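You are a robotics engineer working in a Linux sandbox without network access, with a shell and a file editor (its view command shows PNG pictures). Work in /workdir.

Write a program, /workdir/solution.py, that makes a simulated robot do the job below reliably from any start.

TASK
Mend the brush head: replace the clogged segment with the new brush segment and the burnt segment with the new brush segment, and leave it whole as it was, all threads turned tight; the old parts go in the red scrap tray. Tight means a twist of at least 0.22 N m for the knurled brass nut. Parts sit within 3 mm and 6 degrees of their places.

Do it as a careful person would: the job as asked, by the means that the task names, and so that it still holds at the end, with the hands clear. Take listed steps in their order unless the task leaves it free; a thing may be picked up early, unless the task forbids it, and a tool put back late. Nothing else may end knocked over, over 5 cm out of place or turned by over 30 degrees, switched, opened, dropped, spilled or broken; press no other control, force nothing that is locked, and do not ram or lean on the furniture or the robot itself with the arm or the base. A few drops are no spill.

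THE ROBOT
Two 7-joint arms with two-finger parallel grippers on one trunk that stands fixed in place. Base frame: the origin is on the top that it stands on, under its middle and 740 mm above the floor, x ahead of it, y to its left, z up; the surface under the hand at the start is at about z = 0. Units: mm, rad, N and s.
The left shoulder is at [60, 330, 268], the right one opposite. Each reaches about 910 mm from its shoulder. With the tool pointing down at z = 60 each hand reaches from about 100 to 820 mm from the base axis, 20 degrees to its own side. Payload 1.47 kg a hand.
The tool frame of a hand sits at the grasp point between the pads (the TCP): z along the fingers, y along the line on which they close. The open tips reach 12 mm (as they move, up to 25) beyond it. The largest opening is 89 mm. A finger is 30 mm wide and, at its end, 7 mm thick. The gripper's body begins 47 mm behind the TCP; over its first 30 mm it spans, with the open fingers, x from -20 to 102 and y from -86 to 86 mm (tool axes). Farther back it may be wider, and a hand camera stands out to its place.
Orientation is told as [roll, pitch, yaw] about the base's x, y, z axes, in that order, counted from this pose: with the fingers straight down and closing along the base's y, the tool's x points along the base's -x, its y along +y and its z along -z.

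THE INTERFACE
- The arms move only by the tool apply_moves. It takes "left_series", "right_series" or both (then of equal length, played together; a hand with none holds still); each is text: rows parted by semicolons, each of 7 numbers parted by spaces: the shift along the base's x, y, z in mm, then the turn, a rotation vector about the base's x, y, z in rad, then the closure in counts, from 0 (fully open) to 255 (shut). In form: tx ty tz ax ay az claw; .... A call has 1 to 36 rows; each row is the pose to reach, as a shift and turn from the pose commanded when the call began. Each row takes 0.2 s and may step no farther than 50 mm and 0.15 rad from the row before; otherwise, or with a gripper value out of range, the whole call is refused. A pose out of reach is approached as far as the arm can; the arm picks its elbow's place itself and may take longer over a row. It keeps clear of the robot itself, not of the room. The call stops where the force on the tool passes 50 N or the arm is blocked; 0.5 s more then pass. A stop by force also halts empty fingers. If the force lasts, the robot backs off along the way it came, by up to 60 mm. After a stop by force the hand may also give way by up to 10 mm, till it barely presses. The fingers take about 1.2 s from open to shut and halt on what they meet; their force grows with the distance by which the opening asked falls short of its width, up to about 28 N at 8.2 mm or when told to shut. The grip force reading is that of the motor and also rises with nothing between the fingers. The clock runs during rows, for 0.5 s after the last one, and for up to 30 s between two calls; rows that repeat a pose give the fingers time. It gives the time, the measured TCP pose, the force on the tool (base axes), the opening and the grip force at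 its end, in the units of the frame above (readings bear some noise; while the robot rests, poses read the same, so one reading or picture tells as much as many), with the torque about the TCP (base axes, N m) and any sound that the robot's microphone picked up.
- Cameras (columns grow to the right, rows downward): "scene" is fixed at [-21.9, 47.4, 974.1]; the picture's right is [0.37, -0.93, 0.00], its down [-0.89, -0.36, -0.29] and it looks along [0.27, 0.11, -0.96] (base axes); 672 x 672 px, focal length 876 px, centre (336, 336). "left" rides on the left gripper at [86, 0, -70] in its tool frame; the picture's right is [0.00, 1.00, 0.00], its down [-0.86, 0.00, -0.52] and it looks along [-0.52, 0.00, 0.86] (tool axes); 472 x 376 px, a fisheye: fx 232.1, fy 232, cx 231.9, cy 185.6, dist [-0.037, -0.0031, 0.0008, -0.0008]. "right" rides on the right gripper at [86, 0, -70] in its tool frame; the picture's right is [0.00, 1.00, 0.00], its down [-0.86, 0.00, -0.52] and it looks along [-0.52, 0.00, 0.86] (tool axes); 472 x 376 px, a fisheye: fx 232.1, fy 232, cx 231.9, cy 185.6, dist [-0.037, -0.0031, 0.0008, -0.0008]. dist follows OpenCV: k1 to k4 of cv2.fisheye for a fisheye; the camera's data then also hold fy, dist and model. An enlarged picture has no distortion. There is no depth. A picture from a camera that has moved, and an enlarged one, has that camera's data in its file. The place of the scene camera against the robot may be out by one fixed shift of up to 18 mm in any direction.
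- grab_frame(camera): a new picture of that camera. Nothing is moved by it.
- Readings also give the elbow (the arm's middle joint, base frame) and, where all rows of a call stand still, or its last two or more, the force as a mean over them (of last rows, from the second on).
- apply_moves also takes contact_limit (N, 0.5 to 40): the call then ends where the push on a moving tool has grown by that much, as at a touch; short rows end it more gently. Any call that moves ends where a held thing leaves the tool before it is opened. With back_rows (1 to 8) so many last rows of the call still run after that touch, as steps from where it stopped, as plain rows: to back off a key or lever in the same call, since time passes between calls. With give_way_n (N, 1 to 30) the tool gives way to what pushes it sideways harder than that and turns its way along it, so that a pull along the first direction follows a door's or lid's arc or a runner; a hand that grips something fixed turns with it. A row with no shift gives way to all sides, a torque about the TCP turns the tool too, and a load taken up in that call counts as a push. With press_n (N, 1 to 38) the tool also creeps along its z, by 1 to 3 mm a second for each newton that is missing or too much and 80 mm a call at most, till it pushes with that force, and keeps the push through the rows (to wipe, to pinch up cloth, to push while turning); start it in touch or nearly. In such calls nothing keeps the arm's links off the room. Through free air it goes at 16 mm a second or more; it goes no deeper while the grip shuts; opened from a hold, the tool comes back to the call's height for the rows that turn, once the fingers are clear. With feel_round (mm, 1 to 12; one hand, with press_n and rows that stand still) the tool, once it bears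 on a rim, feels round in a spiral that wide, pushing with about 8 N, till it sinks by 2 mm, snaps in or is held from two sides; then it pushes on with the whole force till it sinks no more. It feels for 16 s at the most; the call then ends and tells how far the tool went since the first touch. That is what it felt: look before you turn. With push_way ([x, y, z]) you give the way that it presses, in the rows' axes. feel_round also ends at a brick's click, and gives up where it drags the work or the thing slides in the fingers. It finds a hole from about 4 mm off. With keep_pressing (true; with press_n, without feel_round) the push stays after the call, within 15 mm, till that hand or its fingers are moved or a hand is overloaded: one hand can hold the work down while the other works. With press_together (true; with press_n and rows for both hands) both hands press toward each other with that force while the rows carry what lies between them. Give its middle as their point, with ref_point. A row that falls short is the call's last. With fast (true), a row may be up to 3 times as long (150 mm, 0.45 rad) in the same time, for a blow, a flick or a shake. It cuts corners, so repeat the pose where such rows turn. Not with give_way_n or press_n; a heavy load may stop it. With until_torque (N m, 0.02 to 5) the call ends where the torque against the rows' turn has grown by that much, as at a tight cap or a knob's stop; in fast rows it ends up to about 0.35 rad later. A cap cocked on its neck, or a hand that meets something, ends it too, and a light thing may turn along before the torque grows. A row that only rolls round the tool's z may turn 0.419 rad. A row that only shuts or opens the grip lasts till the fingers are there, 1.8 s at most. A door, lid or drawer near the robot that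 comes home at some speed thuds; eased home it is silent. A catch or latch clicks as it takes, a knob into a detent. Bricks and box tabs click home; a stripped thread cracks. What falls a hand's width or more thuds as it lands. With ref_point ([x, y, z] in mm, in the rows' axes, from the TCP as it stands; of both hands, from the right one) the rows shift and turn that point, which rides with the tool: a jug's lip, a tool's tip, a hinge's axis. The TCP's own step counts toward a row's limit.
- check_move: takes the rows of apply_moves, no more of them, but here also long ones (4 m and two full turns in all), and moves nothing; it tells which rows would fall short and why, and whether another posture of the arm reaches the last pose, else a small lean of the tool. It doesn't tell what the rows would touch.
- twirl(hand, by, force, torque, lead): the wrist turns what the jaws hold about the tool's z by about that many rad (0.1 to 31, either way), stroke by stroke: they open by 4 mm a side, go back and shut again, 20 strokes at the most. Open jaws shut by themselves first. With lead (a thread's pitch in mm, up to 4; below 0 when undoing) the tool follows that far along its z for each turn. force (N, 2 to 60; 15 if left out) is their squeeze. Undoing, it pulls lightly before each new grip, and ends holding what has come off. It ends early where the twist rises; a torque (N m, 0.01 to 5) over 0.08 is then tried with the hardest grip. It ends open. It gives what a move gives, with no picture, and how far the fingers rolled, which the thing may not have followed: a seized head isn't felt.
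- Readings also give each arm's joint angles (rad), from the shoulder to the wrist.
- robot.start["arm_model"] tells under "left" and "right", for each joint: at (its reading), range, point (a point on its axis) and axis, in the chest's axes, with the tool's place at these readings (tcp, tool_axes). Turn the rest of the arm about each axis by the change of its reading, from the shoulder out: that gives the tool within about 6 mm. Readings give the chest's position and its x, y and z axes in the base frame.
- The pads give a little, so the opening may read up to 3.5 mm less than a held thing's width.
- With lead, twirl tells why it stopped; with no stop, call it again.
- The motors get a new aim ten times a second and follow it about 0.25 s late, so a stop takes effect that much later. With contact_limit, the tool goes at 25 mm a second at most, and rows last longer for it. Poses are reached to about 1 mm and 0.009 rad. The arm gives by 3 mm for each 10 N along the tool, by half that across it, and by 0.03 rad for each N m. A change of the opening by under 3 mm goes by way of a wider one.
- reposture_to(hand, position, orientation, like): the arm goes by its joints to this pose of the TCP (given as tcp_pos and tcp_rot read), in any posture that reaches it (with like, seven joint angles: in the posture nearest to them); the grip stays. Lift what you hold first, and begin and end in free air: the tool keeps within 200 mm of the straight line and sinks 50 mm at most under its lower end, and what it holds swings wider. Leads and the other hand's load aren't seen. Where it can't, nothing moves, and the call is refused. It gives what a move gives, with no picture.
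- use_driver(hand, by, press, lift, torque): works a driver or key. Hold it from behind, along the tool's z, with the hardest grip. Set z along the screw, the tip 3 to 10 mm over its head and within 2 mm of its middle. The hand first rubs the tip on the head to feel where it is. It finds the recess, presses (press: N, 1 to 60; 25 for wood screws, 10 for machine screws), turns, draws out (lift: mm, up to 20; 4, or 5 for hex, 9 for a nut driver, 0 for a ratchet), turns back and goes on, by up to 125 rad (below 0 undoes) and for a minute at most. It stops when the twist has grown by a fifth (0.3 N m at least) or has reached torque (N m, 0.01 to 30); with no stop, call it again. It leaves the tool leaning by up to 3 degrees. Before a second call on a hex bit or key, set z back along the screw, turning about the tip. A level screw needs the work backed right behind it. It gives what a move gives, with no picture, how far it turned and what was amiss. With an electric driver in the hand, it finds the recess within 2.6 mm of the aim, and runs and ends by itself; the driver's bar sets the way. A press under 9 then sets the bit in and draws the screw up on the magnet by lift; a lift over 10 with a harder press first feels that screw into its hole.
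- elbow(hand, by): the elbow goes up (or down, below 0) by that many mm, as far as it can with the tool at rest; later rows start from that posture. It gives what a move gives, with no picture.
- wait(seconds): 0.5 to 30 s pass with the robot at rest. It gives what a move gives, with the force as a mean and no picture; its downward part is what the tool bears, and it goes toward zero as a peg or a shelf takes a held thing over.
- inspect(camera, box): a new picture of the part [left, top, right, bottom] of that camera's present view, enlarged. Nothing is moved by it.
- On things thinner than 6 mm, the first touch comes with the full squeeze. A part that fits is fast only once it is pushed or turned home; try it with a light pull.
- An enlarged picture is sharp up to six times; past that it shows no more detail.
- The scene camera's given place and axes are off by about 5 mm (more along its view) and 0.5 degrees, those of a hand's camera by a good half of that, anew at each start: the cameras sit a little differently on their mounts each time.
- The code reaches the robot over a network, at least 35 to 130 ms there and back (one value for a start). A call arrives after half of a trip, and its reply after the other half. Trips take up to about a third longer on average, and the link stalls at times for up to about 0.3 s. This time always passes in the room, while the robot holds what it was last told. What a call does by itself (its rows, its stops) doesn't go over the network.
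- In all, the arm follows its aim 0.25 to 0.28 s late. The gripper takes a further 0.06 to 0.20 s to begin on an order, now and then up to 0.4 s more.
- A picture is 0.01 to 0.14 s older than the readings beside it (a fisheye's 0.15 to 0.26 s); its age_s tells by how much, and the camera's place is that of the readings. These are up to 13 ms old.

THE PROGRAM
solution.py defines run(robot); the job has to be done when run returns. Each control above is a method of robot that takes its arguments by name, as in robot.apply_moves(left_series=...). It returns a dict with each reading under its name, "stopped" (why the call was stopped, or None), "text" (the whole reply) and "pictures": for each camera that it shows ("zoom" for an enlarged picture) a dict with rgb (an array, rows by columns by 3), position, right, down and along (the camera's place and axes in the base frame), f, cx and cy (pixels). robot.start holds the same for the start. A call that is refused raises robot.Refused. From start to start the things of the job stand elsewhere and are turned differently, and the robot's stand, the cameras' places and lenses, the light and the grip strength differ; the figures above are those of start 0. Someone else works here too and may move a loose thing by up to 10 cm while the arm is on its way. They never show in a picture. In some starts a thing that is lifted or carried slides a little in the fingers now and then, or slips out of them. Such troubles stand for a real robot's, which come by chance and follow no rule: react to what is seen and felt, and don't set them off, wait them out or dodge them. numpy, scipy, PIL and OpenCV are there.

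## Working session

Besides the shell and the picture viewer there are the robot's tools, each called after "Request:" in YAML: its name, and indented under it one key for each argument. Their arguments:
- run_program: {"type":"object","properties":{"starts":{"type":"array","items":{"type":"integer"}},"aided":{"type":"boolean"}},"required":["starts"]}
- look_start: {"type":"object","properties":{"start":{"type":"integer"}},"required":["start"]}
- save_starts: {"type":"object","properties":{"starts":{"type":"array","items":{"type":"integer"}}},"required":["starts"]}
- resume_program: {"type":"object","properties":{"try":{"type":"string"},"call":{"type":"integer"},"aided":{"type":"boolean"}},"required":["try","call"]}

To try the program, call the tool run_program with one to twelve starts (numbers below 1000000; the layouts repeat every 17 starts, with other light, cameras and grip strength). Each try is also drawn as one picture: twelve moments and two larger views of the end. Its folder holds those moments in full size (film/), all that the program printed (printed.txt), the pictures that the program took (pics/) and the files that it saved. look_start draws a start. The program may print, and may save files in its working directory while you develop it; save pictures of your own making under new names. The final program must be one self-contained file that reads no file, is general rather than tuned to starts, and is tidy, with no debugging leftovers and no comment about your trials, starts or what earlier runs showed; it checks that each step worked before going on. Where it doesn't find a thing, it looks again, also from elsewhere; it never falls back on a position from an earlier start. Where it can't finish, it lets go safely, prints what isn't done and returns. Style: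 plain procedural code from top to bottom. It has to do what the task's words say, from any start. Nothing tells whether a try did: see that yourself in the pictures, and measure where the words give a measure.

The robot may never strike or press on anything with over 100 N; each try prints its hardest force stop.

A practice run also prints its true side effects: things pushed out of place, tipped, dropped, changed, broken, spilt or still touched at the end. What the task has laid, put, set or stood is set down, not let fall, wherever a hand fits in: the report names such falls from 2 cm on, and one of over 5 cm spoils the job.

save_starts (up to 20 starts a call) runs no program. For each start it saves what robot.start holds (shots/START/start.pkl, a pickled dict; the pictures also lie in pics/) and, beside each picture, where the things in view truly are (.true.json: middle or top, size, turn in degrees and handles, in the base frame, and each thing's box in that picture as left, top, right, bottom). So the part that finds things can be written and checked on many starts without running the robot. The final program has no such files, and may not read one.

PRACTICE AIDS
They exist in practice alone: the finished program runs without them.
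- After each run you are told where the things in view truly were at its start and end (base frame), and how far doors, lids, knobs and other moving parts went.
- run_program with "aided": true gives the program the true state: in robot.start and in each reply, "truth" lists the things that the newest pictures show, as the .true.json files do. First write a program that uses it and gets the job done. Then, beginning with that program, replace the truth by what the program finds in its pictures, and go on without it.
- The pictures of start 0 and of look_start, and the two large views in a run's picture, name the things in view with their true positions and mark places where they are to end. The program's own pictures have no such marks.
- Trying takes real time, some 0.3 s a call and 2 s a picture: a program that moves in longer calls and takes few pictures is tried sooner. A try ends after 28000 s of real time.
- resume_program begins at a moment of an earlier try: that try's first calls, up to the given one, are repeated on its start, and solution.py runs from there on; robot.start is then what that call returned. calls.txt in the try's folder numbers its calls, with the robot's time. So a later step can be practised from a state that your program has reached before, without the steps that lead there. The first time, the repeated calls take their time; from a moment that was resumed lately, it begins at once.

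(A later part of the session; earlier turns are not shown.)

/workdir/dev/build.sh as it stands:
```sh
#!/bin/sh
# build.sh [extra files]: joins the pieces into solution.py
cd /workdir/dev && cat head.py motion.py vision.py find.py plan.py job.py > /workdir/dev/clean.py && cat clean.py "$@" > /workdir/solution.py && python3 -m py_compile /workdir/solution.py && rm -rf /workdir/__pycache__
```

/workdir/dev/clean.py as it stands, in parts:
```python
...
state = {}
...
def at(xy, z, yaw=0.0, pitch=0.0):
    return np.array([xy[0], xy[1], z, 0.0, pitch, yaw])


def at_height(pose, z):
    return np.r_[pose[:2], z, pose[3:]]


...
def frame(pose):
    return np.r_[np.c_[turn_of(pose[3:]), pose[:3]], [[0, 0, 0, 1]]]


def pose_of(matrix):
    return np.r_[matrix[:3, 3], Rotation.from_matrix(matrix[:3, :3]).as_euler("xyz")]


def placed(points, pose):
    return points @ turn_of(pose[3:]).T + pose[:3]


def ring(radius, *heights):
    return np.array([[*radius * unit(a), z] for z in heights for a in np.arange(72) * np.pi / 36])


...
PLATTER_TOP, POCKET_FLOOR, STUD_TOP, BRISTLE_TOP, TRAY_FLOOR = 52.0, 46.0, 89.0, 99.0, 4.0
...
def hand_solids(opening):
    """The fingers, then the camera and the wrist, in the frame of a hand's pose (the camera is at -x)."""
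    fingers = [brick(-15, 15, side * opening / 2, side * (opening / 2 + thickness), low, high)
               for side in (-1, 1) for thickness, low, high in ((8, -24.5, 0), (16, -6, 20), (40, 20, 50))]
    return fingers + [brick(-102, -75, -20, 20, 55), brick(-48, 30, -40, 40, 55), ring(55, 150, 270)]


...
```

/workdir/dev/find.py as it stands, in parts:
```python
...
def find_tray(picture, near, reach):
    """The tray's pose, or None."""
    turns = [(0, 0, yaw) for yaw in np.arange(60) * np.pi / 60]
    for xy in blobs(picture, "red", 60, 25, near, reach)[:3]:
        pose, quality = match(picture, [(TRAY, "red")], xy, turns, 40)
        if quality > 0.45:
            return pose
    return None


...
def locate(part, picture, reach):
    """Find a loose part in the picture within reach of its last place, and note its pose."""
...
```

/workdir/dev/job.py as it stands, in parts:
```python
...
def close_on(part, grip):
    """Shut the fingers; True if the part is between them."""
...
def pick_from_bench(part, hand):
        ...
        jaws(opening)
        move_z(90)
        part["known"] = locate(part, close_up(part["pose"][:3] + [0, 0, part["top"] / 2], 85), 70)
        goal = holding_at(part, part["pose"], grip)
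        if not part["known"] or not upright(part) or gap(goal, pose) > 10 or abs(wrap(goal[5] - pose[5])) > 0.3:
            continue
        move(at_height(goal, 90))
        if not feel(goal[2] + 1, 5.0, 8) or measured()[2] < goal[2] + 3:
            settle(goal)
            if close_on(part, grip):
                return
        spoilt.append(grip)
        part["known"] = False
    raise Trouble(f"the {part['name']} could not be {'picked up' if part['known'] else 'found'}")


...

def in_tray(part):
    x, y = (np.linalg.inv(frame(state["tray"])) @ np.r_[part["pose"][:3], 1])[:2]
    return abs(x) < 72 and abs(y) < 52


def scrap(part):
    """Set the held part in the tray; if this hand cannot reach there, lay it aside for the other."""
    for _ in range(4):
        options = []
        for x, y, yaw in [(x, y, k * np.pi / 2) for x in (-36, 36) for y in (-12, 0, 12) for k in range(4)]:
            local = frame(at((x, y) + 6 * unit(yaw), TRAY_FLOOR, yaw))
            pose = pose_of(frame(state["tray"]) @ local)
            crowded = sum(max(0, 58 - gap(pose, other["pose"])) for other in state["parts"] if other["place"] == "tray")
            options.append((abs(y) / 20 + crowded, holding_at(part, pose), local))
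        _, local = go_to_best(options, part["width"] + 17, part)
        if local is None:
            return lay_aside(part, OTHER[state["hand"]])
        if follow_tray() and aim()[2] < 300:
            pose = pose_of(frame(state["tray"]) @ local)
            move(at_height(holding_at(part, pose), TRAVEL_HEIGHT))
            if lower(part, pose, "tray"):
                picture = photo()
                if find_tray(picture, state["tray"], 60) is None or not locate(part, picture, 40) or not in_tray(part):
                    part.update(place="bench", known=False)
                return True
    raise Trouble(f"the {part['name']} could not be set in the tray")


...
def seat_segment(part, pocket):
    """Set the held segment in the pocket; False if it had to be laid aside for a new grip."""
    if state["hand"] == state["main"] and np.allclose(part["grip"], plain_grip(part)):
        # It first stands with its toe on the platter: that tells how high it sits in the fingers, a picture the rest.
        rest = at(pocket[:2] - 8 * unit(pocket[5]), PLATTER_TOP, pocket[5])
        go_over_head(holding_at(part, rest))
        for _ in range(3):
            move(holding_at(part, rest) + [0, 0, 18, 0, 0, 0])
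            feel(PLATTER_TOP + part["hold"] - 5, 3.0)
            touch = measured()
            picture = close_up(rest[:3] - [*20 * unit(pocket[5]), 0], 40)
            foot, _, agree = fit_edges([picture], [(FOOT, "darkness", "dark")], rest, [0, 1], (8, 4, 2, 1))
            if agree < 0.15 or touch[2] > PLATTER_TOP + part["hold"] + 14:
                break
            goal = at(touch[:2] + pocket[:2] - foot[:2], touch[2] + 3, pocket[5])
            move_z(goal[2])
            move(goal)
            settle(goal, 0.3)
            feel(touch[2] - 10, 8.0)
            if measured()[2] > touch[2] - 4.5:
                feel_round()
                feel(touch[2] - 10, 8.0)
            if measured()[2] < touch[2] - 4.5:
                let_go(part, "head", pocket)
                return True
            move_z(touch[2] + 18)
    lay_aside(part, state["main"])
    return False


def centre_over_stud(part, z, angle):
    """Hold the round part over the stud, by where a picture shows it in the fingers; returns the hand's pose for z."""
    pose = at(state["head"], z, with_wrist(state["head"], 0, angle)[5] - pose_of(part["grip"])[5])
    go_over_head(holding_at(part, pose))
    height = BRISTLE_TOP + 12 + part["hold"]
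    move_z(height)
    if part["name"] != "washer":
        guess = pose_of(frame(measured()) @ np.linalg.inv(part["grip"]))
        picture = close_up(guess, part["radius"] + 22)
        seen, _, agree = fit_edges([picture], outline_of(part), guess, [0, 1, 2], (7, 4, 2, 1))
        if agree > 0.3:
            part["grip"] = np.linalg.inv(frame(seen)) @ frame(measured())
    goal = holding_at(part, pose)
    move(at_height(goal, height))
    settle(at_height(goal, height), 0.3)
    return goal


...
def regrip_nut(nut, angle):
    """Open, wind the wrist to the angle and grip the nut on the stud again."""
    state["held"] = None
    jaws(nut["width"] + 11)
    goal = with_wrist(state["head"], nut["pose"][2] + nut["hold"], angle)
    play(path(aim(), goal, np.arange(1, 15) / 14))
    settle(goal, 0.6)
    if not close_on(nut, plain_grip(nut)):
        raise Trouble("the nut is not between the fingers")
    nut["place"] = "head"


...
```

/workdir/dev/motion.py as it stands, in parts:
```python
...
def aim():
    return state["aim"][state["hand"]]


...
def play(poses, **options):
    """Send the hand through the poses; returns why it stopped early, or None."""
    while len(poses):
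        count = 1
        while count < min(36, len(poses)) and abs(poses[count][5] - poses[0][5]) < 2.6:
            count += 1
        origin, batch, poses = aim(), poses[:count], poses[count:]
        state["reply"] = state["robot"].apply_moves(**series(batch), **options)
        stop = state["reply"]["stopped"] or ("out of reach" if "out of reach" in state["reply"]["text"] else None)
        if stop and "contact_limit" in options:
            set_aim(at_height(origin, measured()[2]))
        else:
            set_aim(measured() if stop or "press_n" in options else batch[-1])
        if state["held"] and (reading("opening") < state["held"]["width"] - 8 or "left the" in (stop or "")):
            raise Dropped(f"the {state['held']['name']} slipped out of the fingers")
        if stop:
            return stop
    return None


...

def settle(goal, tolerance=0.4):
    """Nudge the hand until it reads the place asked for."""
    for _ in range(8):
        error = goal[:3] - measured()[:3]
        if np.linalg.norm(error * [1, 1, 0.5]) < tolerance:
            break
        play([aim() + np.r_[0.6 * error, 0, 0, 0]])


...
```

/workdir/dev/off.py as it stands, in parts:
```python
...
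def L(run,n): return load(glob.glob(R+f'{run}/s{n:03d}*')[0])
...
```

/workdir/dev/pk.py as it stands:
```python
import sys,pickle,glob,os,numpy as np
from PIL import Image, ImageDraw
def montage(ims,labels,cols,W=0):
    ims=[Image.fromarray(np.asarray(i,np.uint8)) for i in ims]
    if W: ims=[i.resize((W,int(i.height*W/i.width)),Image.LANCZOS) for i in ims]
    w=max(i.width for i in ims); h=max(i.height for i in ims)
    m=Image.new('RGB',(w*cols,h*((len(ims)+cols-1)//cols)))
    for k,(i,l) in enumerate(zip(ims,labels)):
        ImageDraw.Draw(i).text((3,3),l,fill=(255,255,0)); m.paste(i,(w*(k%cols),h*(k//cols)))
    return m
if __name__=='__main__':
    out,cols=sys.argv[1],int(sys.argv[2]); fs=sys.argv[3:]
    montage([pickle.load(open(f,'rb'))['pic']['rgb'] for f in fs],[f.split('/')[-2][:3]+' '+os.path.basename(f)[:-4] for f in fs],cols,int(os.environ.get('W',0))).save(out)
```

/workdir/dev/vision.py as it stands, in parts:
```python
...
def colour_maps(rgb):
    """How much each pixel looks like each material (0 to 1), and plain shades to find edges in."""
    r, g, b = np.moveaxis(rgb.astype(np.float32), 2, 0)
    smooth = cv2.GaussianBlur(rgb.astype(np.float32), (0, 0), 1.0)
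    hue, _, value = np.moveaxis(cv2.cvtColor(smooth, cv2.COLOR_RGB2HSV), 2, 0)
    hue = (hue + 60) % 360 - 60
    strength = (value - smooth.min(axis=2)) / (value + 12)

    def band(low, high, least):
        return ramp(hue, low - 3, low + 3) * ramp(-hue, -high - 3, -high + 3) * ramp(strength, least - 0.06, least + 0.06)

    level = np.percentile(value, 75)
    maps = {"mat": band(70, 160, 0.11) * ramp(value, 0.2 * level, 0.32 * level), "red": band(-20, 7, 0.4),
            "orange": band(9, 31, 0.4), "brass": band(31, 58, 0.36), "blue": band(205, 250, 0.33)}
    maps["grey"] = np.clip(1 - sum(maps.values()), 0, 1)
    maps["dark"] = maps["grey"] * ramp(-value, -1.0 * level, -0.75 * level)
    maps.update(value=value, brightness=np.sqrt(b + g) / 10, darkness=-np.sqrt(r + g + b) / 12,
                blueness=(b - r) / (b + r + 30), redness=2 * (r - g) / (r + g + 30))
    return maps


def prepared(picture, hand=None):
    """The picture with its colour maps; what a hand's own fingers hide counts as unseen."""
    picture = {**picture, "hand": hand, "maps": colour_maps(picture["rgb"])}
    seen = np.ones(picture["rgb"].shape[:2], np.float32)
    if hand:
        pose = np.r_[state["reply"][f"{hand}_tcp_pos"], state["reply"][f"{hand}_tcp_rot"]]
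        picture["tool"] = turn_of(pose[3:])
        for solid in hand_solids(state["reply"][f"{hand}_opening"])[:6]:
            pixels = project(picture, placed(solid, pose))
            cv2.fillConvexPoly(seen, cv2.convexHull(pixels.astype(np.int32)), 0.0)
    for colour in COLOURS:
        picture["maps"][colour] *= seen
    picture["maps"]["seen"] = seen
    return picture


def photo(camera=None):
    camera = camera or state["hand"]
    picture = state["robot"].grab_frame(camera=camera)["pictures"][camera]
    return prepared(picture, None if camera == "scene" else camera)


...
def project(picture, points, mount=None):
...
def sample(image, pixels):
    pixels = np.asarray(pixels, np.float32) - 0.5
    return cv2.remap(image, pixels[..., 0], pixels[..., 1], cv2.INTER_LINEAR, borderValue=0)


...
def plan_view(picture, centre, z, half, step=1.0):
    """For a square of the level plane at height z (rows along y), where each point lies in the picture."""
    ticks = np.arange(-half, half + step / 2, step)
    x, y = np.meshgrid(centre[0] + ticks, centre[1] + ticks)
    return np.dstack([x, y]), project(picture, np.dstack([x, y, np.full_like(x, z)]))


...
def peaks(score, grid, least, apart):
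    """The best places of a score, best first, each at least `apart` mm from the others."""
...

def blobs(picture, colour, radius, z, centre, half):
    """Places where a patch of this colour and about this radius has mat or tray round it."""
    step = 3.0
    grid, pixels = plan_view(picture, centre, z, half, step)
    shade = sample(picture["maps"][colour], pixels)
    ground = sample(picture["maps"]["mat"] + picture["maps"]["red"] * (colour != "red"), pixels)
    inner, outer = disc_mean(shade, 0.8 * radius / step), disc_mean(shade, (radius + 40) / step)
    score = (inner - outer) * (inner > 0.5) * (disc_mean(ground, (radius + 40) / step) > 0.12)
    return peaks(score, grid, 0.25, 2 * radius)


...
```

View /workdir/runs/018_start6/film.png

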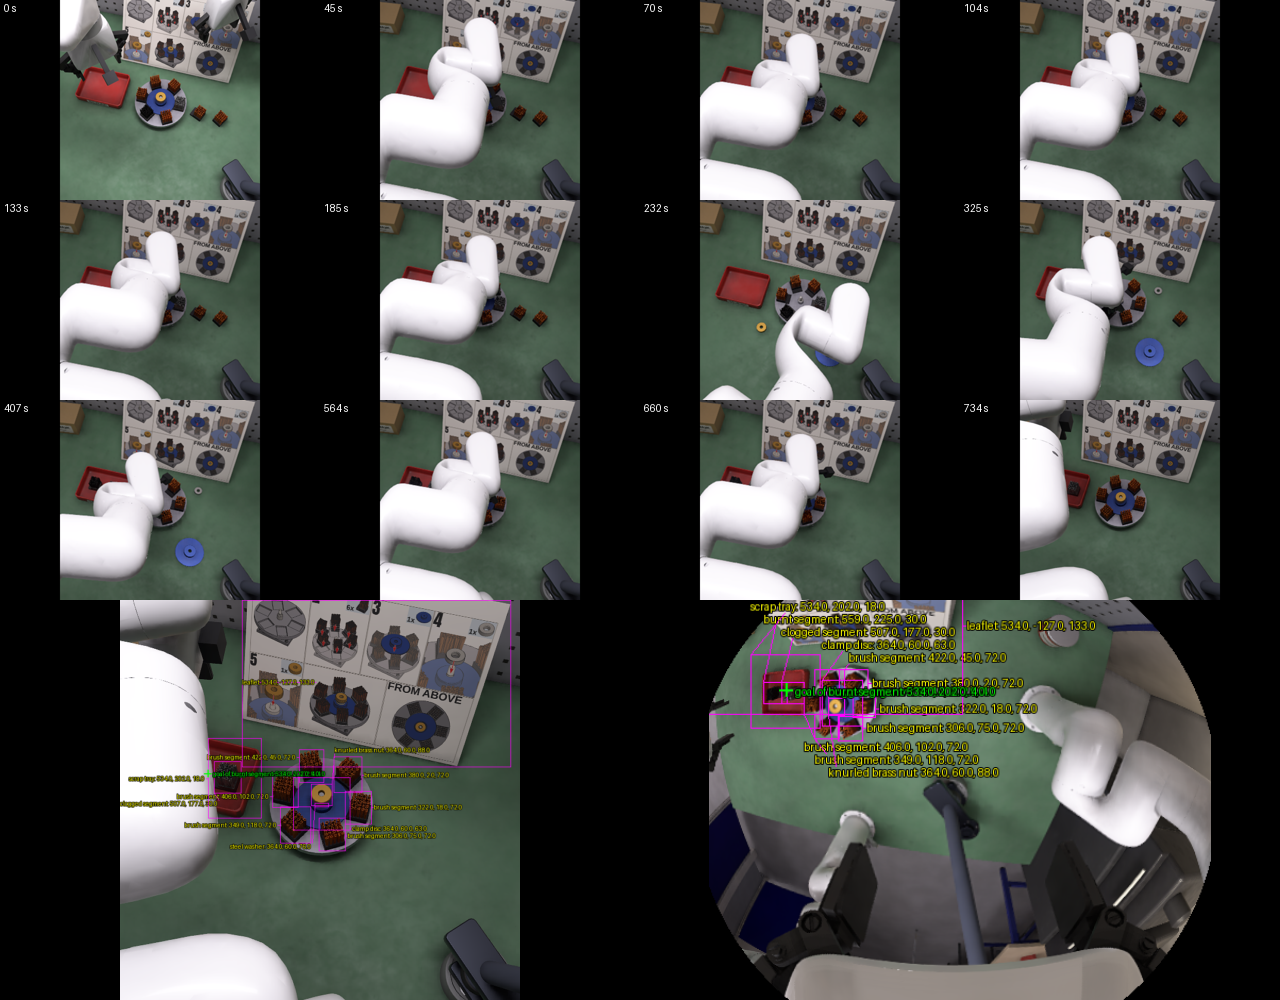

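```bash
cd /workdir && wc runs/018_start6/log.txt && cut -c1-230 runs/018_start6/log.txt | grep -v " pic " | head -230
```

```text
  252  4101 22077 runs/018_start6/log.txt
    0 find_head [366.9, 62.0]
    0 > survey
    0  > take_turn left
   22  find_head [370.0, 60.8]
   22  fit_edges brightness [370.0 60.8 0.0 | 0.00 0.00 0.00] -> [365.0 59.6 0.0 | 0.00 0.00 0.00] agree 0.25 
   40  fit_edges brightness [365.0 59.6 0.0 | 0.00 0.00 0.00] -> [365.0 60.0 0.0 | 0.00 0.00 0.00] agree 0.57 (-3.55, 1.81, -4.40, -0.00, 0.00, 0.00)
   40  find_old_segments (4, 2) [365.0 60.0 0.0 | 0.00 0.00 -0.26]
   40  match [533.3, 197.9] -> [531.3 197.9 0.0 | 0.00 0.00 0.79] 0.89
   40  find_tray [531.3 197.9 0.0 | 0.00 0.00 0.79] TRUE-err [-2.7, -4.1] z18.0 dyaw -180.0
   40  match [269.0, -40.5] -> [268.4 -41.8 0.0 | 0.00 0.00 3.53] 0.62
   40  match [218.3, -86.6] -> [214.8 -91.8 0.0 | 0.00 0.00 1.83] 0.51
   40 < survey ((4, 2), (new segment, new segment))
   40 > undo_nut brass nut
   50  feel 107.50 6.00 -> False z 107.80 F [0.7, -0.3, -0.2] op 43.50
   55  close_on brass nut True op 33.10 [364.9 60.0 107.2 | 0.00 0.00 -0.09] wrist -2.50
   59  turn_nut 5.00 -> None z 81.19 tq -0.04 F [-1.0, -1.0, -0.7] wrist 2.50
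   68  close_on brass nut True op 33.70 [364.6 60.1 108.3 | -0.00 -0.00 -0.08] wrist -2.50
   72  turn_nut 5.00 -> None z 82.39 tq -0.01 F [1.4, 2.4, 0.6] wrist 2.50
   79  close_on brass nut True op 33.40 [365.0 60.0 110.1 | -0.00 0.00 -0.08] wrist -2.50
   83  turn_nut 5.00 -> None z 83.58 tq -0.06 F [-0.4, -2.3, -0.8] wrist 2.50
   90  close_on brass nut True op 34.20 [365.7 60.1 111.7 | 0.00 -0.00 -0.08] wrist -2.50
   94  turn_nut 5.00 -> None z 84.77 tq -0.06 F [-4.5, -2.0, 1.7] wrist 2.50
  102  close_on brass nut True op 33.20 [365.2 60.0 111.5 | -0.00 0.00 -0.08] wrist -2.50
  106  turn_nut 5.00 -> None z 85.97 tq -0.01 F [-3.8, 0.0, -3.1] wrist 2.50
  115  close_on brass nut True op 33.90 [364.9 59.9 114.3 | 0.00 -0.00 -0.08] wrist -2.50
  119  turn_nut 5.00 -> None z 87.16 tq 0.00 F [-2.9, 1.6, 2.9] wrist 2.50
  119  REPLY apply_moves {'contact_limit': 6.0} stopped= stopped in row 3 (left hand): the force on the tool changed by as much as was asked; the commanded pose now lies on the row's line, as far along as the tool got | left joint
  120  feel 119.66 6.00 -> True z 115.40 F [-0.5, 0.0, -0.1] op 33.90
  128  close_on brass nut True op 33.30 [364.9 60.0 115.0 | 0.00 0.00 -0.09] wrist -2.50
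  133  turn_nut 5.00 -> None z 88.36 tq -0.06 F [-1.9, 3.5, 1.5] wrist 2.50
  133  REPLY apply_moves {'contact_limit': 6.0} stopped= stopped in row 3 (left hand): the force on the tool changed by as much as was asked; the commanded pose now lies on the row's line, as far along as the tool got | left joint
  134  feel 120.86 6.00 -> True z 116.50 F [-4.0, 2.3, 0.4] op 32.70
  145  close_on brass nut True op 33.90 [365.1 59.9 115.5 | 0.00 -0.00 -0.08] wrist -2.50
  149  turn_nut 5.00 -> None z 89.55 tq -0.02 F [-0.5, 0.8, 0.3] wrist 2.50
  150  feel 123.32 6.00 -> False z 122.10 F [0.2, 0.1, -1.0] op 33.90
  150 > lay_aside brass nut left
  155  go_to_best 96 -> [365.0 216.0 27.5 | 0.00 0.00 -2.09] wrist 1.4 span 326
  155  > lower brass nut [365.0 216.0 0.0 | 0.00 0.00 4.19] bench
  157   REPLY apply_moves {'contact_limit': 4.0} stopped= stopped in row 19 (left hand): the force on the tool changed by as much as was asked; the commanded pose now lies on the row's line, as far along as the tool got | left joi
  161   feel 19.50 4.00 24 -> True z 27.50 F [-0.6, -0.2, 0.4] op 33.90
  166   let_go brass nut bench [365.0 216.0 0.0 | 0.00 0.00 4.19]
  166  < lower True
  166 < lay_aside True
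  166 > pick_from_head washer
  177  feel 99.80 6.00 8 -> False z 100.00 F [0.1, -0.3, -0.8] op 43.80
  185  close_on washer True op 28.00 [365.3 59.8 99.0 | -0.00 -0.00 2.41] wrist -0.01
  185 > lay_aside washer left
  190  go_to_best 96 -> [349.0 -92.0 26.8 | 0.00 0.00 2.42] wrist 0.2 span 511
  190  > lower washer [349.0 -92.0 0.0 | 0.00 0.00 0.00] bench
  192   REPLY apply_moves {'contact_limit': 4.0} stopped= stopped in row 19 (left hand): the force on the tool changed by as much as was asked; the commanded pose now lies on the row's line, as far along as the tool got | left joi
  196   feel 18.80 4.00 24 -> True z 27.00 F [0.2, -0.4, 0.1] op 28.00
  201   let_go washer bench [349.0 -92.0 0.0 | 0.00 0.00 0.00]
  201  < lower True
  201 < lay_aside True
  201 > pick_from_head clamp disc
  210  feel 87.00 6.00 8 -> False z 88.80 F [0.2, 0.1, -0.1] op 54.80
  215  close_on clamp disc True op 39.90 [364.9 59.8 85.7 | -0.00 -0.00 2.42] wrist 0.00
  215 > lay_aside clamp disc left
  221  go_to_best 96 -> [177.0 60.0 32.0 | 0.00 0.00 1.89] wrist -0.1 span 294
  221  > lower clamp disc [177.0 60.0 0.0 | 0.00 0.00 5.76] bench
  223   REPLY apply_moves {'contact_limit': 4.0} stopped= stopped in row 20 (left hand): the force on the tool changed by as much as was asked; the commanded pose now lies on the row's line, as far along as the tool got | left joi
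  227   feel 24.00 4.00 24 -> True z 31.60 F [-0.4, -0.4, -0.3] op 39.90
  232   let_go clamp disc bench [177.0 60.0 0.0 | 0.00 0.00 5.76]
  232  < lower True
  232 < lay_aside True
  232 > measure_pockets
  235  fit_edges darkness [365.0 60.0 0.0 | 0.00 0.00 -0.26] -> [364.6 60.3 0.0 | 0.00 0.00 -0.26] agree 0.59 
  235 > pick_from_head clogged segment
  246  feel 94.00 6.00 8 -> False z 94.30 F [-0.8, 0.0, -0.3] op 48.50
  254  close_on clogged segment True op 31.90 [318.7 13.9 92.8 | -0.00 0.00 -2.35] wrist 1.67
  254 > scrap clogged segment
  259  go_to_best 24 -> [501.6 168.2 51.0 | 0.00 0.00 -2.36] wrist 1.1 span 470
  259  > follow_tray
  259   match [539.4, 189.0] -> [533.4 203.0 0.0 | 0.00 0.00 0.79] 0.78
  259   find_tray [533.4 203.0 0.0 | 0.00 0.00 0.79] TRUE-err [-0.6, 1.0] z18.0 dyaw -180.0
  259  < follow_tray True
  261  > lower clogged segment [503.7 173.3 4.0 | 0.00 0.00 -2.36] tray
  263   REPLY apply_moves {'contact_limit': 4.0} stopped= stopped in row 18 (left hand): the force on the tool changed by as much as was asked; the commanded pose now lies on the row's line, as far along as the tool got | left joi
  267   feel 43.00 4.00 24 -> True z 53.10 F [0.2, -0.9, 0.1] op 31.90
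  271   let_go clogged segment tray [503.7 173.3 4.0 | 0.00 0.00 -2.36]
  271  < lower True
  271  find_tray None 
  271 < scrap True
  271 > pick_from_bench new segment left
  271  > search new segment
  277   go_to_best 24 -> [268.4 -41.8 170.0 | 0.00 0.00 3.93] wrist 1.8 span 426
  277   match [267.4, -41.8] -> [266.8 -41.1 0.0 | 0.00 0.00 3.53] 0.73
  277   locate new segment True [266.8 -41.1 0.0 | 0.00 0.00 3.53] TRUE-err [-1.6, -0.9] z26.0 dyaw 1.5
  277  < search True
  281  go_to_best 16 -> [266.8 -41.1 47.0 | 0.00 0.00 -2.75] wrist 1.5 span 425
  284  match [270.1, -39.3] -> [267.6 -40.6 0.0 | 0.00 0.00 3.53] 0.65
  284  locate new segment True [267.6 -40.6 0.0 | 0.00 0.00 3.53] TRUE-err [-0.8, -0.5] z26.0 dyaw 1.5
  289  feel 48.00 5.00 8 -> False z 48.60 F [-0.1, 0.0, -0.3] op 50.10
  293  close_on new segment True op 31.70 [267.4 -40.6 47.4 | 0.00 -0.00 -2.75] wrist 1.45
  293 > seat_segment new segment [318.4 13.2 46.0 | 0.00 0.00 3.93]
  300  REPLY apply_moves {'contact_limit': 3.0} stopped= stopped in row 11 (left hand): the force on the tool changed by as much as was asked; the commanded pose now lies on the row's line, as far along as the tool got | left join
  303  feel 94.00 3.00 -> True z 99.50 F [-0.7, 0.4, 0.1] op 31.70
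  303  fit_edges darkness [324.1 18.9 52.0 | 0.00 0.00 3.93] -> [325.1 19.4 52.0 | 0.00 0.00 3.93] agree 0.31 
  312  REPLY apply_moves {'contact_limit': 8.0} stopped= stopped in row 7 (left hand): the force on the tool changed by as much as was asked; the commanded pose now lies on the row's line, as far along as the tool got | left joint
  315  feel 89.50 8.00 -> True z 93.40 F [-0.3, 0.3, 0.9] op 31.70
  318  let_go new segment head [318.4 13.2 46.0 | 0.00 0.00 3.93]
  318 < seat_segment True
  318 > pick_from_head burnt segment
  330  feel 94.00 6.00 8 -> False z 93.20 F [-0.7, -0.6, 0.1] op 49.00
  338  close_on burnt segment True op 32.10 [347.6 122.8 93.1 | -0.00 0.00 1.84] wrist -0.68
  338 > scrap burnt segment
  347  go_to_best 24 -> [554.6 224.2 51.0 | 0.00 0.00 -2.36] wrist 1.0 span 506
  347  > follow_tray
  347   match [565.1, 236.0] -> [534.1 201.0 0.0 | 0.00 0.00 0.79] 0.49
  347   find_tray [534.1 201.0 0.0 | 0.00 0.00 0.79] TRUE-err [0.1, -1.0] z18.0 dyaw -180.0
  347  < follow_tray True
  349  > lower burnt segment [555.4 222.2 4.0 | 0.00 0.00 -2.36] tray
  350   REPLY apply_moves {'contact_limit': 4.0} stopped= stopped in row 20 (left hand): the force on the tool changed by as much as was asked; the commanded pose now lies on the row's line, as far along as the tool got | left joi
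  355   feel 43.00 4.00 24 -> True z 50.80 F [-0.3, -0.4, 0.3] op 32.10
  359   let_go burnt segment tray [555.4 222.2 4.0 | 0.00 0.00 -2.36]
  359  < lower True
  359  find_tray None 
  359 < scrap True
  359 > pick_from_bench new segment left
  359  > search new segment
  367   go_to_best 24 -> [214.8 -91.8 170.0 | 0.00 0.00 3.93] wrist 2.0 span 449
  367   match [213.1, -90.8] -> [214.6 -89.0 0.0 | 0.00 0.00 1.83] 0.76
  367   locate new segment True [214.6 -89.0 0.0 | 0.00 0.00 1.83] TRUE-err [-0.1, 0.1] z26.0 dyaw 2.0
  367  < search True
  374  go_to_best 16 -> [214.6 -89.0 47.0 | 0.00 0.00 1.83] wrist -0.1 span 447
  378  match [214.9, -93.3] -> [216.1 -90.4 0.0 | 0.00 0.00 1.70] 0.68
  378  locate new segment True [216.1 -90.4 0.0 | 0.00 0.00 1.70] TRUE-err [1.4, -1.2] z26.0 dyaw -5.5
  383  feel 48.00 5.00 8 -> False z 48.50 F [1.2, -0.2, 0.3] op 49.80
  391  close_on new segment True op 31.80 [216.2 -89.7 47.3 | 0.00 0.00 1.70] wrist -0.22
  391 > seat_segment new segment [347.7 123.7 46.0 | 0.00 0.00 1.84]
  399  REPLY apply_moves {'contact_limit': 3.0} stopped= stopped in row 11 (left hand): the force on the tool changed by as much as was asked; the commanded pose now lies on the row's line, as far along as the tool got | left join
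  402  feel 94.00 3.00 -> True z 99.10 F [-0.3, -0.1, 0.5] op 31.80
  402  fit_edges darkness [349.8 116.0 52.0 | 0.00 0.00 1.84] -> [349.9 116.0 52.0 | 0.00 0.00 1.84] agree 0.36 
  412  REPLY apply_moves {'contact_limit': 8.0} stopped= stopped in row 5 (left hand): the force on the tool changed by as much as was asked; the commanded pose now lies on the row's line, as far along as the tool got | left joint
  413  feel 89.10 8.00 -> True z 99.10 F [0.0, 0.6, 0.5] op 31.80
  413  REPLY apply_moves {'press_n': 10, 'feel_round': 4} stopped= stopped in row 3 (left hand): it sank and bears again, or is held from two sides; the commanded pose is now the measured one | left joints allow a turn about the t
  419  feel_round [348.0 123.0 95.2 | 0.00 0.00 1.83]
  419  REPLY apply_moves {'contact_limit': 8.0} stopped= stopped in row 4 (left hand): the force on the tool changed by as much as was asked; the commanded pose now lies on the row's line, as far along as the tool got | left joint
  421  feel 89.10 8.00 -> True z 93.10 F [-0.5, 1.1, 0.7] op 31.80
  424  let_go new segment head [347.7 123.7 46.0 | 0.00 0.00 1.84]
  424 < seat_segment True
  424 > check_segments
  427 > pick_from_bench clamp disc left
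  430  go_to_best 12 -> [177.0 60.0 32.0 | 0.00 0.00 2.09] wrist 0.1 span 294
  434  match [179.8, 55.1] -> [176.8 59.1 0.0 | 0.00 0.00 0.00] 0.94
  434  fit_edges blueness [176.8 59.1 0.0 | 0.00 0.00 0.00] -> [176.6 60.0 0.0 | 0.00 0.00 0.00] agree 0.55 
  434  locate clamp disc True [176.6 60.0 0.0 | 0.00 0.00 0.00] TRUE-err [0.6, -0.0] z9.0 dyaw 165.0
  438  feel 33.00 5.00 8 -> False z 34.30 F [0.3, 0.3, 0.6] op 56.80
  441  close_on clamp disc True op 38.50 [176.2 60.0 32.2 | -0.00 0.00 2.10] wrist 0.12
  441 > put_on_stud clamp disc
  441  > centre_over_stud clamp disc 54.00 0.00
  449   fit_edges blueness [364.7 59.3 111.0 | -0.00 -0.01 0.32] -> [365.2 59.5 109.8 | -0.00 -0.01 0.32] agree 0.49 
  457  < centre_over_stud [364.4 59.8 87.2 | 0.00 0.00 2.42]
  457  REPLY apply_moves {'contact_limit': 5.0} stopped= stopped in row 30 (left hand): the force on the tool changed by as much as was asked; the commanded pose now lies on the row's line, as far along as the tool got | left join
  464  feel 83.21 5.00 -> True z 85.80 F [1.1, -0.4, 0.0] op 38.50
  467  let_go clamp disc head [365.0 60.0 54.0 | 0.00 0.00 0.00]
  467 < put_on_stud True
  467 > check_seated clamp disc
  469  fit_edges blueness [365.0 60.0 54.0 | 0.00 0.00 0.00] -> [365.0 60.0 54.8 | 0.00 0.00 0.00] agree 0.60 
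  469 > pick_from_bench washer left
  472  go_to_best 12 -> [349.0 -92.0 26.8 | 0.00 0.00 2.09] wrist -0.1 span 511
  475  match [349.2, -92.2] -> [349.2 -92.2 0.0 | 0.00 0.00 0.00] 0.81
  475  fit_edges redness [349.2 -92.2 0.0 | 0.00 0.00 0.00] -> [348.8 -91.7 0.0 | 0.00 0.00 0.00] agree 0.76 
  475  locate washer True [348.8 -91.7 0.0 | 0.00 0.00 0.00] TRUE-err [0.8, -0.7] z4.0 dyaw 135.0
  480  feel 27.80 5.00 8 -> False z 27.90 F [-0.1, 0.6, -0.3] op 46.40
  488  close_on washer True op 26.80 [348.8 -92.3 27.6 | -0.00 -0.00 2.10] wrist -0.08
  488 > put_on_stud washer
  488  > centre_over_stud washer 72.00 0.00
  498  < centre_over_stud [365.0 60.0 98.8 | 0.00 0.00 2.42]
  498  REPLY apply_moves {'contact_limit': 5.0} stopped= stopped in row 22 (left hand): the force on the tool changed by as much as was asked; the commanded pose now lies on the row's line, as far along as the tool got | left join
  503  feel 94.80 5.00 -> True z 97.90 F [0.8, -0.1, 0.5] op 25.80
  506  let_go washer head [365.0 60.0 72.0 | 0.00 0.00 0.00]
  506 < put_on_stud True
  506 > pick_from_bench brass nut left
  512  go_to_best 12 -> [365.0 216.0 27.5 | 0.00 0.00 -2.09] wrist 1.4 span 326
  516  match [366.8, 217.4] -> [366.8 217.4 0.0 | 0.00 0.00 0.00] 0.89
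  516  fit_edges redness [366.8 217.4 0.0 | 0.00 0.00 0.00] -> [367.1 217.3 0.0 | 0.00 0.00 0.00] agree 1.00 
  516  locate brass nut True [367.1 217.3 0.0 | 0.00 0.00 0.00] TRUE-err [1.1, 0.3] z8.0 dyaw 57.0
  521  feel 28.50 5.00 8 -> False z 29.50 F [0.0, -0.2, -0.3] op 51.10
  529  close_on brass nut True op 33.80 [366.8 217.4 26.7 | 0.00 0.00 -2.10] wrist 1.40
  529 > start_nut brass nut
  529  > centre_over_stud brass nut 89.00 2.50
  537   fit_edges redness [364.9 60.2 110.3 | -0.00 0.00 0.72] -> [365.8 60.4 111.1 | -0.00 0.00 0.72] agree 0.35 
  545  < centre_over_stud [364.1 59.8 115.7 | 0.00 0.00 -1.37]
  545  REPLY apply_moves {'contact_limit': 4.0} stopped= stopped in row 12 (left hand): the force on the tool changed by as much as was asked; the commanded pose now lies on the row's line, as far along as the tool got | left join
  548  feel 110.73 4.00 -> True z 115.70 F [0.0, 0.3, -4.5] op 33.70
  554  turn_nut -5.00 -> None z 87.81 tq 0.00 F [-2.2, 2.1, -1.6] wrist -2.50
  554  REPLY apply_moves {'contact_limit': 6.0} stopped= stopped in row 2 (left hand): the force on the tool changed by as much as was asked; the commanded pose now lies on the row's line, as far along as the tool got | left joint
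  556  feel 118.81 6.00 -> True z 114.30 F [-1.7, 1.9, -1.0] op 33.70
  557 < start_nut True
  557 > tighten_nut brass nut
  570  close_on brass nut True op 33.50 [364.4 60.0 115.4 | 0.00 0.00 -1.37] wrist 2.50
  576  turn_nut -5.00 -> None z 86.61 tq 0.04 F [-5.7, 1.5, 2.4] wrist -2.50
  584  close_on brass nut True op 34.00 [364.3 59.8 114.1 | -0.00 0.00 -1.37] wrist 2.50
  589  turn_nut -5.00 -> None z 85.42 tq 0.08 F [-2.3, 1.8, 2.0] wrist -2.50
  598  close_on brass nut True op 33.20 [364.4 59.8 112.0 | -0.00 0.00 -1.37] wrist 2.50
  603  turn_nut -5.00 -> None z 84.23 tq 0.00 F [-5.0, 3.4, 2.6] wrist -2.50
  612  close_on brass nut True op 33.80 [364.2 60.2 111.3 | -0.00 0.00 -1.36] wrist 2.50
  618  turn_nut -5.00 -> None z 83.03 tq 0.01 F [0.6, -2.8, 0.4] wrist -2.50
  626  close_on brass nut True op 32.60 [364.4 59.5 110.5 | -0.00 0.00 -1.37] wrist 2.50
  632  turn_nut -5.00 -> None z 81.84 tq 0.02 F [-1.0, 0.0, 0.3] wrist -2.50
  639  close_on brass nut True op 34.40 [364.0 60.1 108.9 | 0.00 0.00 -1.36] wrist 2.50
  645  turn_nut -5.00 -> None z 80.64 tq -0.01 F [1.0, -1.1, -0.3] wrist -2.50
  654  close_on brass nut True op 33.10 [364.2 60.3 107.6 | -0.00 0.00 -1.37] wrist 2.50
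  656  REPLY apply_moves {'until_torque': 0.15} stopped= stopped in row 4 (left hand): the torque grew by the amount asked; the commanded pose is now the measured one | left joints allow a turn about the tool's z of: [2.094, -3.84
  658  turn_nut -5.00 -> stopped in row 4 (left hand): the torque grew by the amount asked; the commanded z 79.84 tq -0.18 F [-1.0, -0.6, -0.3] wrist -0.86
  673  twist 0.23 wrist -1.36
  682  twist 0.19 wrist -1.51
  688  twist 0.19 wrist -1.56
  694  twist 0.12 wrist -1.61
  703  twist 0.38 wrist -1.71
  707  let_go brass nut head [365.0 60.0 80.0 | 0.00 0.00 0.00]
  707 < tighten_nut 0.38
  707 > check_seated brass nut
  708  fit_edges redness [365.0 60.0 80.0 | 0.00 0.00 0.00] -> [365.0 60.0 80.4 | 0.00 0.00 0.00] agree 0.61 
  708 > pick_from_bench clogged segment left
  708  > search clogged segment
  713   go_to_best 24 -> [503.7 173.3 170.0 | 0.00 0.00 0.71] wrist -2.1 span 471
  713   match [508.1, 175.6] -> [506.4 175.8 0.0 | 0.00 0.00 4.06] 0.79
  713   locate clogged segment True [506.4 175.8 0.0 | 0.00 0.00 4.06] TRUE-err [3.6, 3.1] z30.0 dyaw 7.5
  713  < search True
  724  go_to_best 16 -> [506.4 175.8 47.0 | 0.00 0.00 -2.23] wrist 1.2 span 472
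  728  match [497.4, 164.3] -> [507.7 177.6 52.0 | 3.14 0.00 0.79] 0.76
  728  locate clogged segment True [507.7 177.6 52.0 | 3.14 0.00 0.79] TRUE-err [4.9, 4.8] z30.0 dyaw -180.0
  728 ! pick_from_bench Trouble the clogged segment lies on its side
  728 > stand_back
```

```bash
cd /workdir/runs/018_start6 && ls *.pkl | tr '\n' ' '; python3 ../../dev/pk.py /workdir/pics/a.png 3 s*follow_tray.pkl s*scrap.pkl $(ls s*search.pkl | tail -1) $(ls s*pick_from_bench.pkl | tail -1) s*seat_segment.pkl s*check_segments.pkl; grep REPLY log.txt | sed -n '1p;3p' ; grep -E "feel_round'|until_torque" log.txt; sed -n 1,5p calls.txt
```

```text
s001_survey.pkl s002_survey.pkl s003_survey.pkl s004_survey.pkl s005_survey.pkl s006_measure_pockets.pkl s007_follow_tray.pkl s008_scrap.pkl s009_search.pkl s010_pick_from_bench.pkl s011_seat_segment.pkl s012_follow_tray.pkl s013_scrap.pkl s014_search.pkl s015_pick_from_bench.pkl s016_seat_segment.pkl s017_check_segments.pkl s018_pick_from_bench.pkl s019_centre_over_stud.pkl s020_check_seated.pkl s021_pick_from_bench.pkl s022_pick_from_bench.pkl s023_centre_over_stud.pkl s024_check_seated.pkl s025_search.pkl s026_pick_from_bench.pkl   119  REPLY apply_moves {'contact_limit': 6.0} stopped= stopped in row 3 (left hand): the force on the tool changed by as much as was asked; the commanded pose now lies on the row's line, as far along as the tool got | left joints allow a turn about the tool's z of: [5.411, -0.524] / stopped in row 3 (left hand): the force on the tool changed by as much as was asked; the commanded pose now lies on the row's line, as far along as the tool got
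  157   REPLY apply_moves {'contact_limit': 4.0} stopped= stopped in row 19 (left hand): the force on the tool changed by as much as was asked; the commanded pose now lies on the row's line, as far along as the tool got | left joints allow a turn about the tool's z of: [4.363, -1.571] / stopped in row 19 (left hand): the force on the tool changed by as much as was asked; the commanded pose now lies on the row's line, as far along as the tool got
  413  REPLY apply_moves {'press_n': 10, 'feel_round': 4} stopped= stopped in row 3 (left hand): it sank and bears again, or is held from two sides; the commanded pose is now the measured one | left joints allow a turn about the tool's z of: [2.443, -3.84] / the left tool went since the first touch: [-0.8, -1.7, -5.8] / stopped in row 3 (left hand): it sank and bears again, or is held from two sides; the commanded pose is now the measured one
  656  REPLY apply_moves {'until_torque': 0.15} stopped= stopped in row 4 (left hand): the torque grew by the amount asked; the commanded pose is now the measured one | left joints allow a turn about the tool's z of: [2.094, -3.84] / stopped in row 4 (left hand): the torque grew by the amount asked; the commanded pose is now the measured one
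1 2.8 s apply_moves
2 8.0 s reposture_to
3 10.0 s apply_moves
4 11.8 s reposture_to
5 11.9 s grab_frameTraceback (most recent call last):
  File "/workdir/runs/018_start6/../../dev/pk.py", line 13, in <module>
    montage([pickle.load(open(f,'rb'))['pic']['rgb'] for f in fs],[f.split('/')[-2][:3]+' '+os.path.basename(f)[:-4] for f in fs],cols,int(os.environ.get('W',0))).save(out)
                                                                   ~~~~~~~~~~~~^^^^
IndexError: list index out of range
```

View /workdir/pics/a.png

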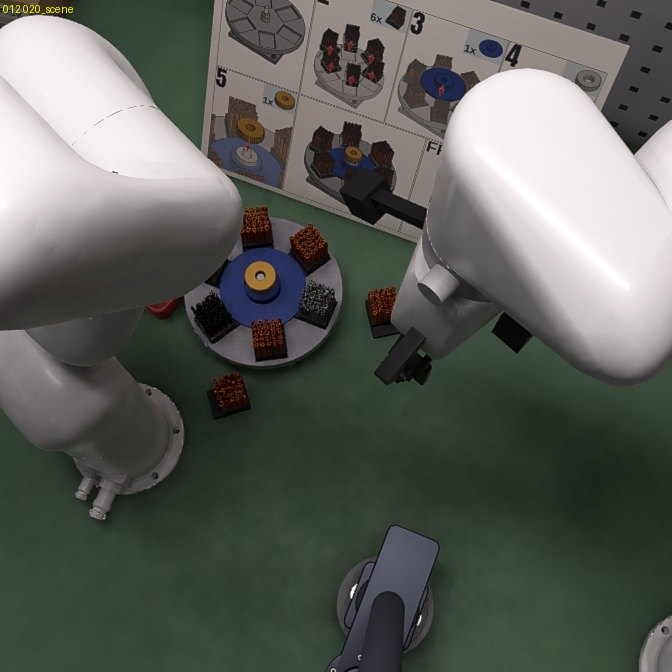

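```bash
cd /workdir && R=runs/018_start6 && W=420 python3 dev/pk.py pics/a.png 3 $R/s007* $R/s008* $R/s012* $R/s013* $R/s025* $R/s026* $R/s011* $R/s016* $R/s017*
```

```text
(no output)
```

View /workdir/pics/a.png

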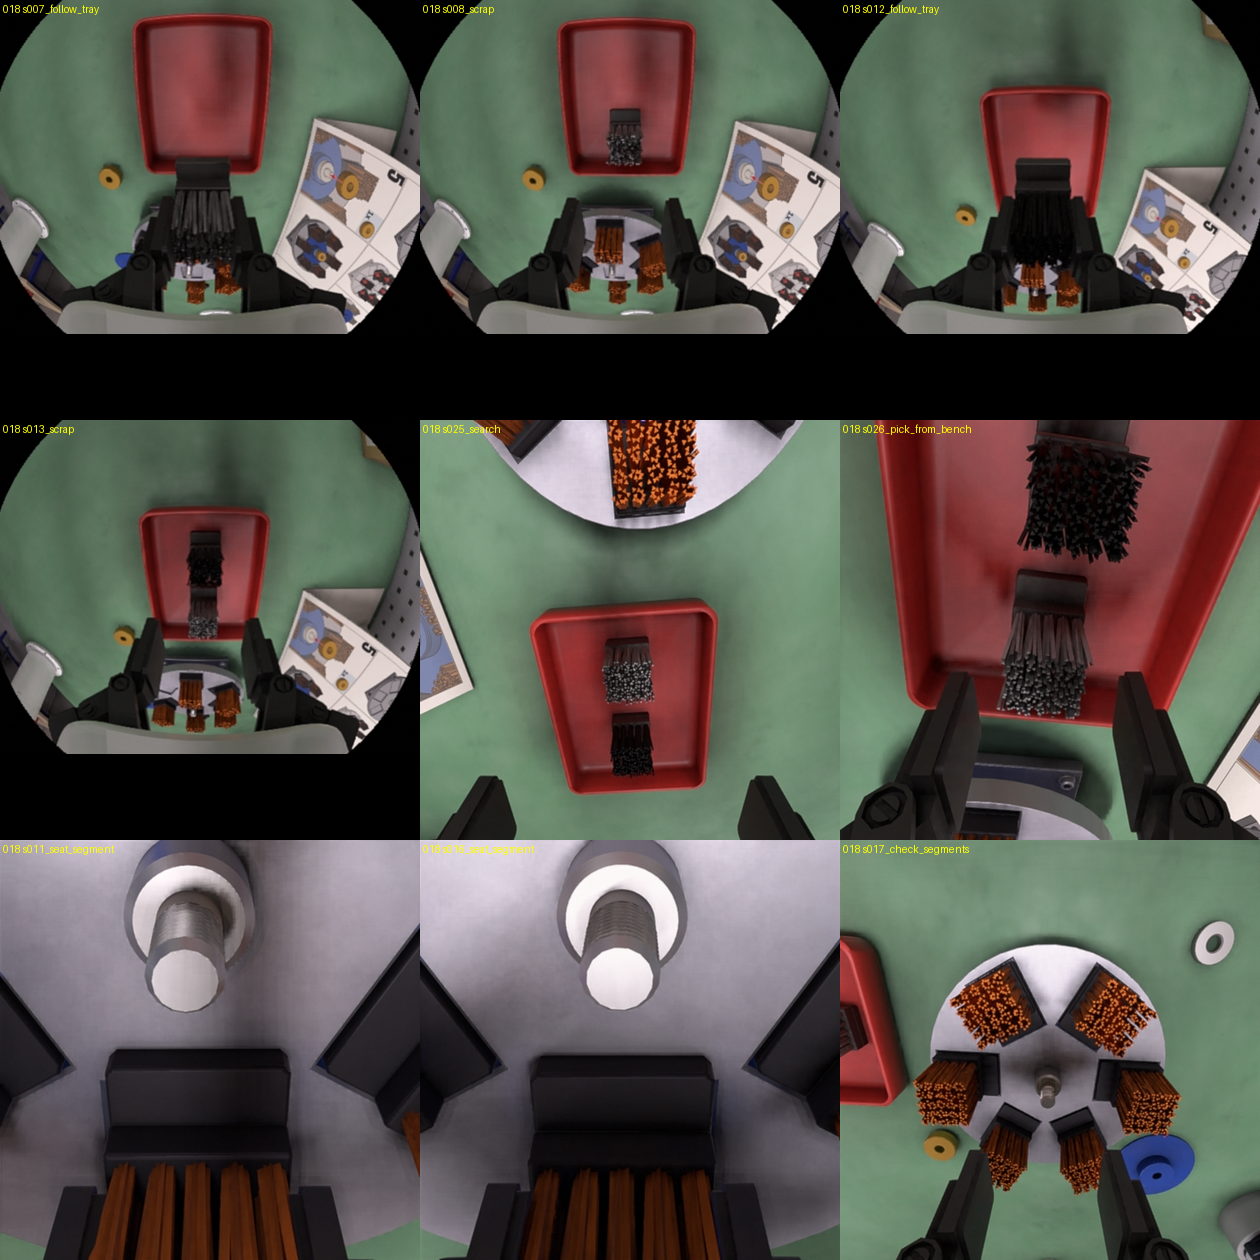

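```bash
cd /workdir && ls -l --time-style=full-iso solution.py runs/018_start6/film.png runs/018_start6/s001* runs/018_start6/s026* | cut -c30-; awk '{print $4}' runs/018_start6/calls.txt | sort | uniq -c; nproc
```

```text
120 1970-01-01 00:00:00.000000000 +0000 runs/018_start6/film.png
984 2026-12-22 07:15:10.130139615 +0000 runs/018_start6/s001_survey.pkl
213 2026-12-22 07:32:22.808768082 +0000 runs/018_start6/s026_pick_from_bench.pkl
930 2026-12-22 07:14:23.595831399 +0000 solution.py
    376 apply_moves
     31 check_move
      6 grab_frame
     20 inspect
      2 reposture_to
     25 wait
2
```

```bash
cd /workdir/dev && python3 - <<'E'
def sub(f,a,b,n=1):
    s=open(f).read(); assert s.count(a)>=1,(f,a); 
    if n==1: assert s.count(a)==1,(f,a,s.count(a))
    open(f,'w').write(s.replace(a,b))
sub('vision.py','''def prepared(picture, hand=None):
    """The picture with its colour maps; what a hand's own fingers hide counts as unseen."""''','''def prepared(picture, hand=None, load=()):
    """The picture with its colour maps; what a hand's own fingers and their load hide counts as unseen."""''')
sub('vision.py','''hand_solids(state["reply"][f"{hand}_opening"])[:6]:''','''[*hand_solids(state["reply"][f"{hand}_opening"])[:6], *load]:''')
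sub('vision.py','''    camera = camera or state["hand"]
    picture = state["robot"].grab_frame(camera=camera)["pictures"][camera]
    return prepared(picture, None if camera == "scene" else camera)
''','''    camera, part = camera or state["hand"], state["held"]
    picture = state["robot"].grab_frame(camera=camera)["pictures"][camera]
    load = [placed(solid, pose_of(np.linalg.inv(part["grip"]))) for solid, _ in part["pieces"]] if part else []
    return prepared(picture, None if camera == "scene" else camera, load)
''')
sub('vision.py','''def blobs(picture, colour, radius, z, centre, half):
    """Places where a patch of this colour and about this radius has mat or tray round it."""
    step = 3.0
    grid, pixels = plan_view(picture, centre, z, half, step)''','''def blobs(picture, colour, radius, z, centre, reach):
    """Places within reach of the centre where a patch of this colour and radius has mat or tray round it."""
    step = 3.0
    grid, pixels = plan_view(picture, centre, z, reach + radius + 40, step)''')
sub('vision.py','''    return peaks(score, grid, 0.25, 2 * radius)''','''    return peaks(score * (np.abs(grid - centre[:2]).max(axis=2) < reach), grid, 0.25, 2 * radius)''')
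sub('vision.py','"red": band(-20, 7, 0.4)','"red": band(-20, 7, 0.33)')
sub('find.py','''        if quality > 0.45:
            return pose
    return None''','''        if quality > 0.33:
            return pose
    return None''')
# faster motion
sub('motion.py','''        count = 1
        while count < min(36, len(poses)) and abs(poses[count][5] - poses[0][5]) < 2.6:
            count += 1
        origin, batch, poses = aim(), poses[:count], poses[count:]
''','''        origin, batch, poses = aim(), poses[:36], poses[36:]
''')
sub('motion.py','def settle(goal, tolerance=0.4):','def settle(goal, tolerance=0.8):')
sub('job.py','    settle(goal, 0.6)\n','    settle(goal, 1.0)\n')
sub('job.py','''            settle(goal)
            if close_on(part, grip):
                return
        spoilt''','''            settle(goal, 0.6)
            if close_on(part, grip):
                return
        spoilt''')
sub('job.py','settle(goal, 0.3)','settle(goal, 0.4)')
sub('job.py','settle(at_height(goal, height), 0.3)','settle(at_height(goal, height), 0.4)')
sub('job.py','''                picture = photo()
                if find_tray(picture, state["tray"], 60) is None or not locate(part, picture, 40) or not in_tray(part):
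                    part.update(place="bench", known=False)
                return True
''','''                picture = photo()
                if not locate(part, picture, 40) or not over_red(picture, part["pose"]):
                    part.update(place="bench", known=False)
                return True
''')
sub('job.py','''def in_tray(part):
    x, y = (np.linalg.inv(frame(state["tray"])) @ np.r_[part["pose"][:3], 1])[:2]
    return abs(x) < 72 and abs(y) < 52
''','''def over_red(picture, pose):
    """Whether the picture shows the tray rather than the mat round this place."""
    pixels = project(picture, placed(ring(32, TRAY_FLOOR), at(pose, 0)))[None]
    red, mat = (sample(picture["maps"][colour], pixels).mean() for colour in ("red", "mat"))
    return red > 0.25 and mat < 0.1
''')
E
./build.sh debug.py && cat > t.py <<'E'
exec(open('/workdir/dev/off.py').read())
for n in (7,8,12,13):
    p=L('018_start6',n); d=pickle.load(open(p['file'],'rb')); state['parts']=d['parts']
    print(n,find_tray(p,d['tray'],60),[ (q['name'],q['place']) for q in d['parts'] if 'new' not in q['name']])
    if n in (8,13):
        part=d['parts'][-1]; b=part['pose'].copy(); print(b,locate(part,p,40),part['pose'],over_red(p,part['pose']),over_red(p,part['pose']+[100,0,0,0,0,0]))
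E
python3 t.py
```

```text
7 [531.85 199.11   0.     0.     0.     0.79] [('brass nut', 'bench'), ('washer', 'bench'), ('clamp disc', 'bench'), ('clogged segment', 'hand')]
8 [531.55 200.08   0.     0.     0.     0.79] [('brass nut', 'bench'), ('washer', 'bench'), ('clamp disc', 'bench'), ('clogged segment', 'tray')]
[503.73 173.3    4.     0.     0.    -2.36] True [511.5  181.39  52.     3.14   0.     0.79] True False
12 [533.45 200.78   0.     0.     0.     0.79] [('brass nut', 'bench'), ('washer', 'bench'), ('clamp disc', 'bench'), ('clogged segment', 'bench'), ('burnt segment', 'hand')]
13 [534.09 201.33   0.     0.     0.     0.79] [('brass nut', 'bench'), ('washer', 'bench'), ('clamp disc', 'bench'), ('clogged segment', 'bench'), ('burnt segment', 'tray')]
[555.36 222.21   4.     0.     0.    -2.36] True [533.12 198.93  16.     0.     1.57   0.79] True False
```

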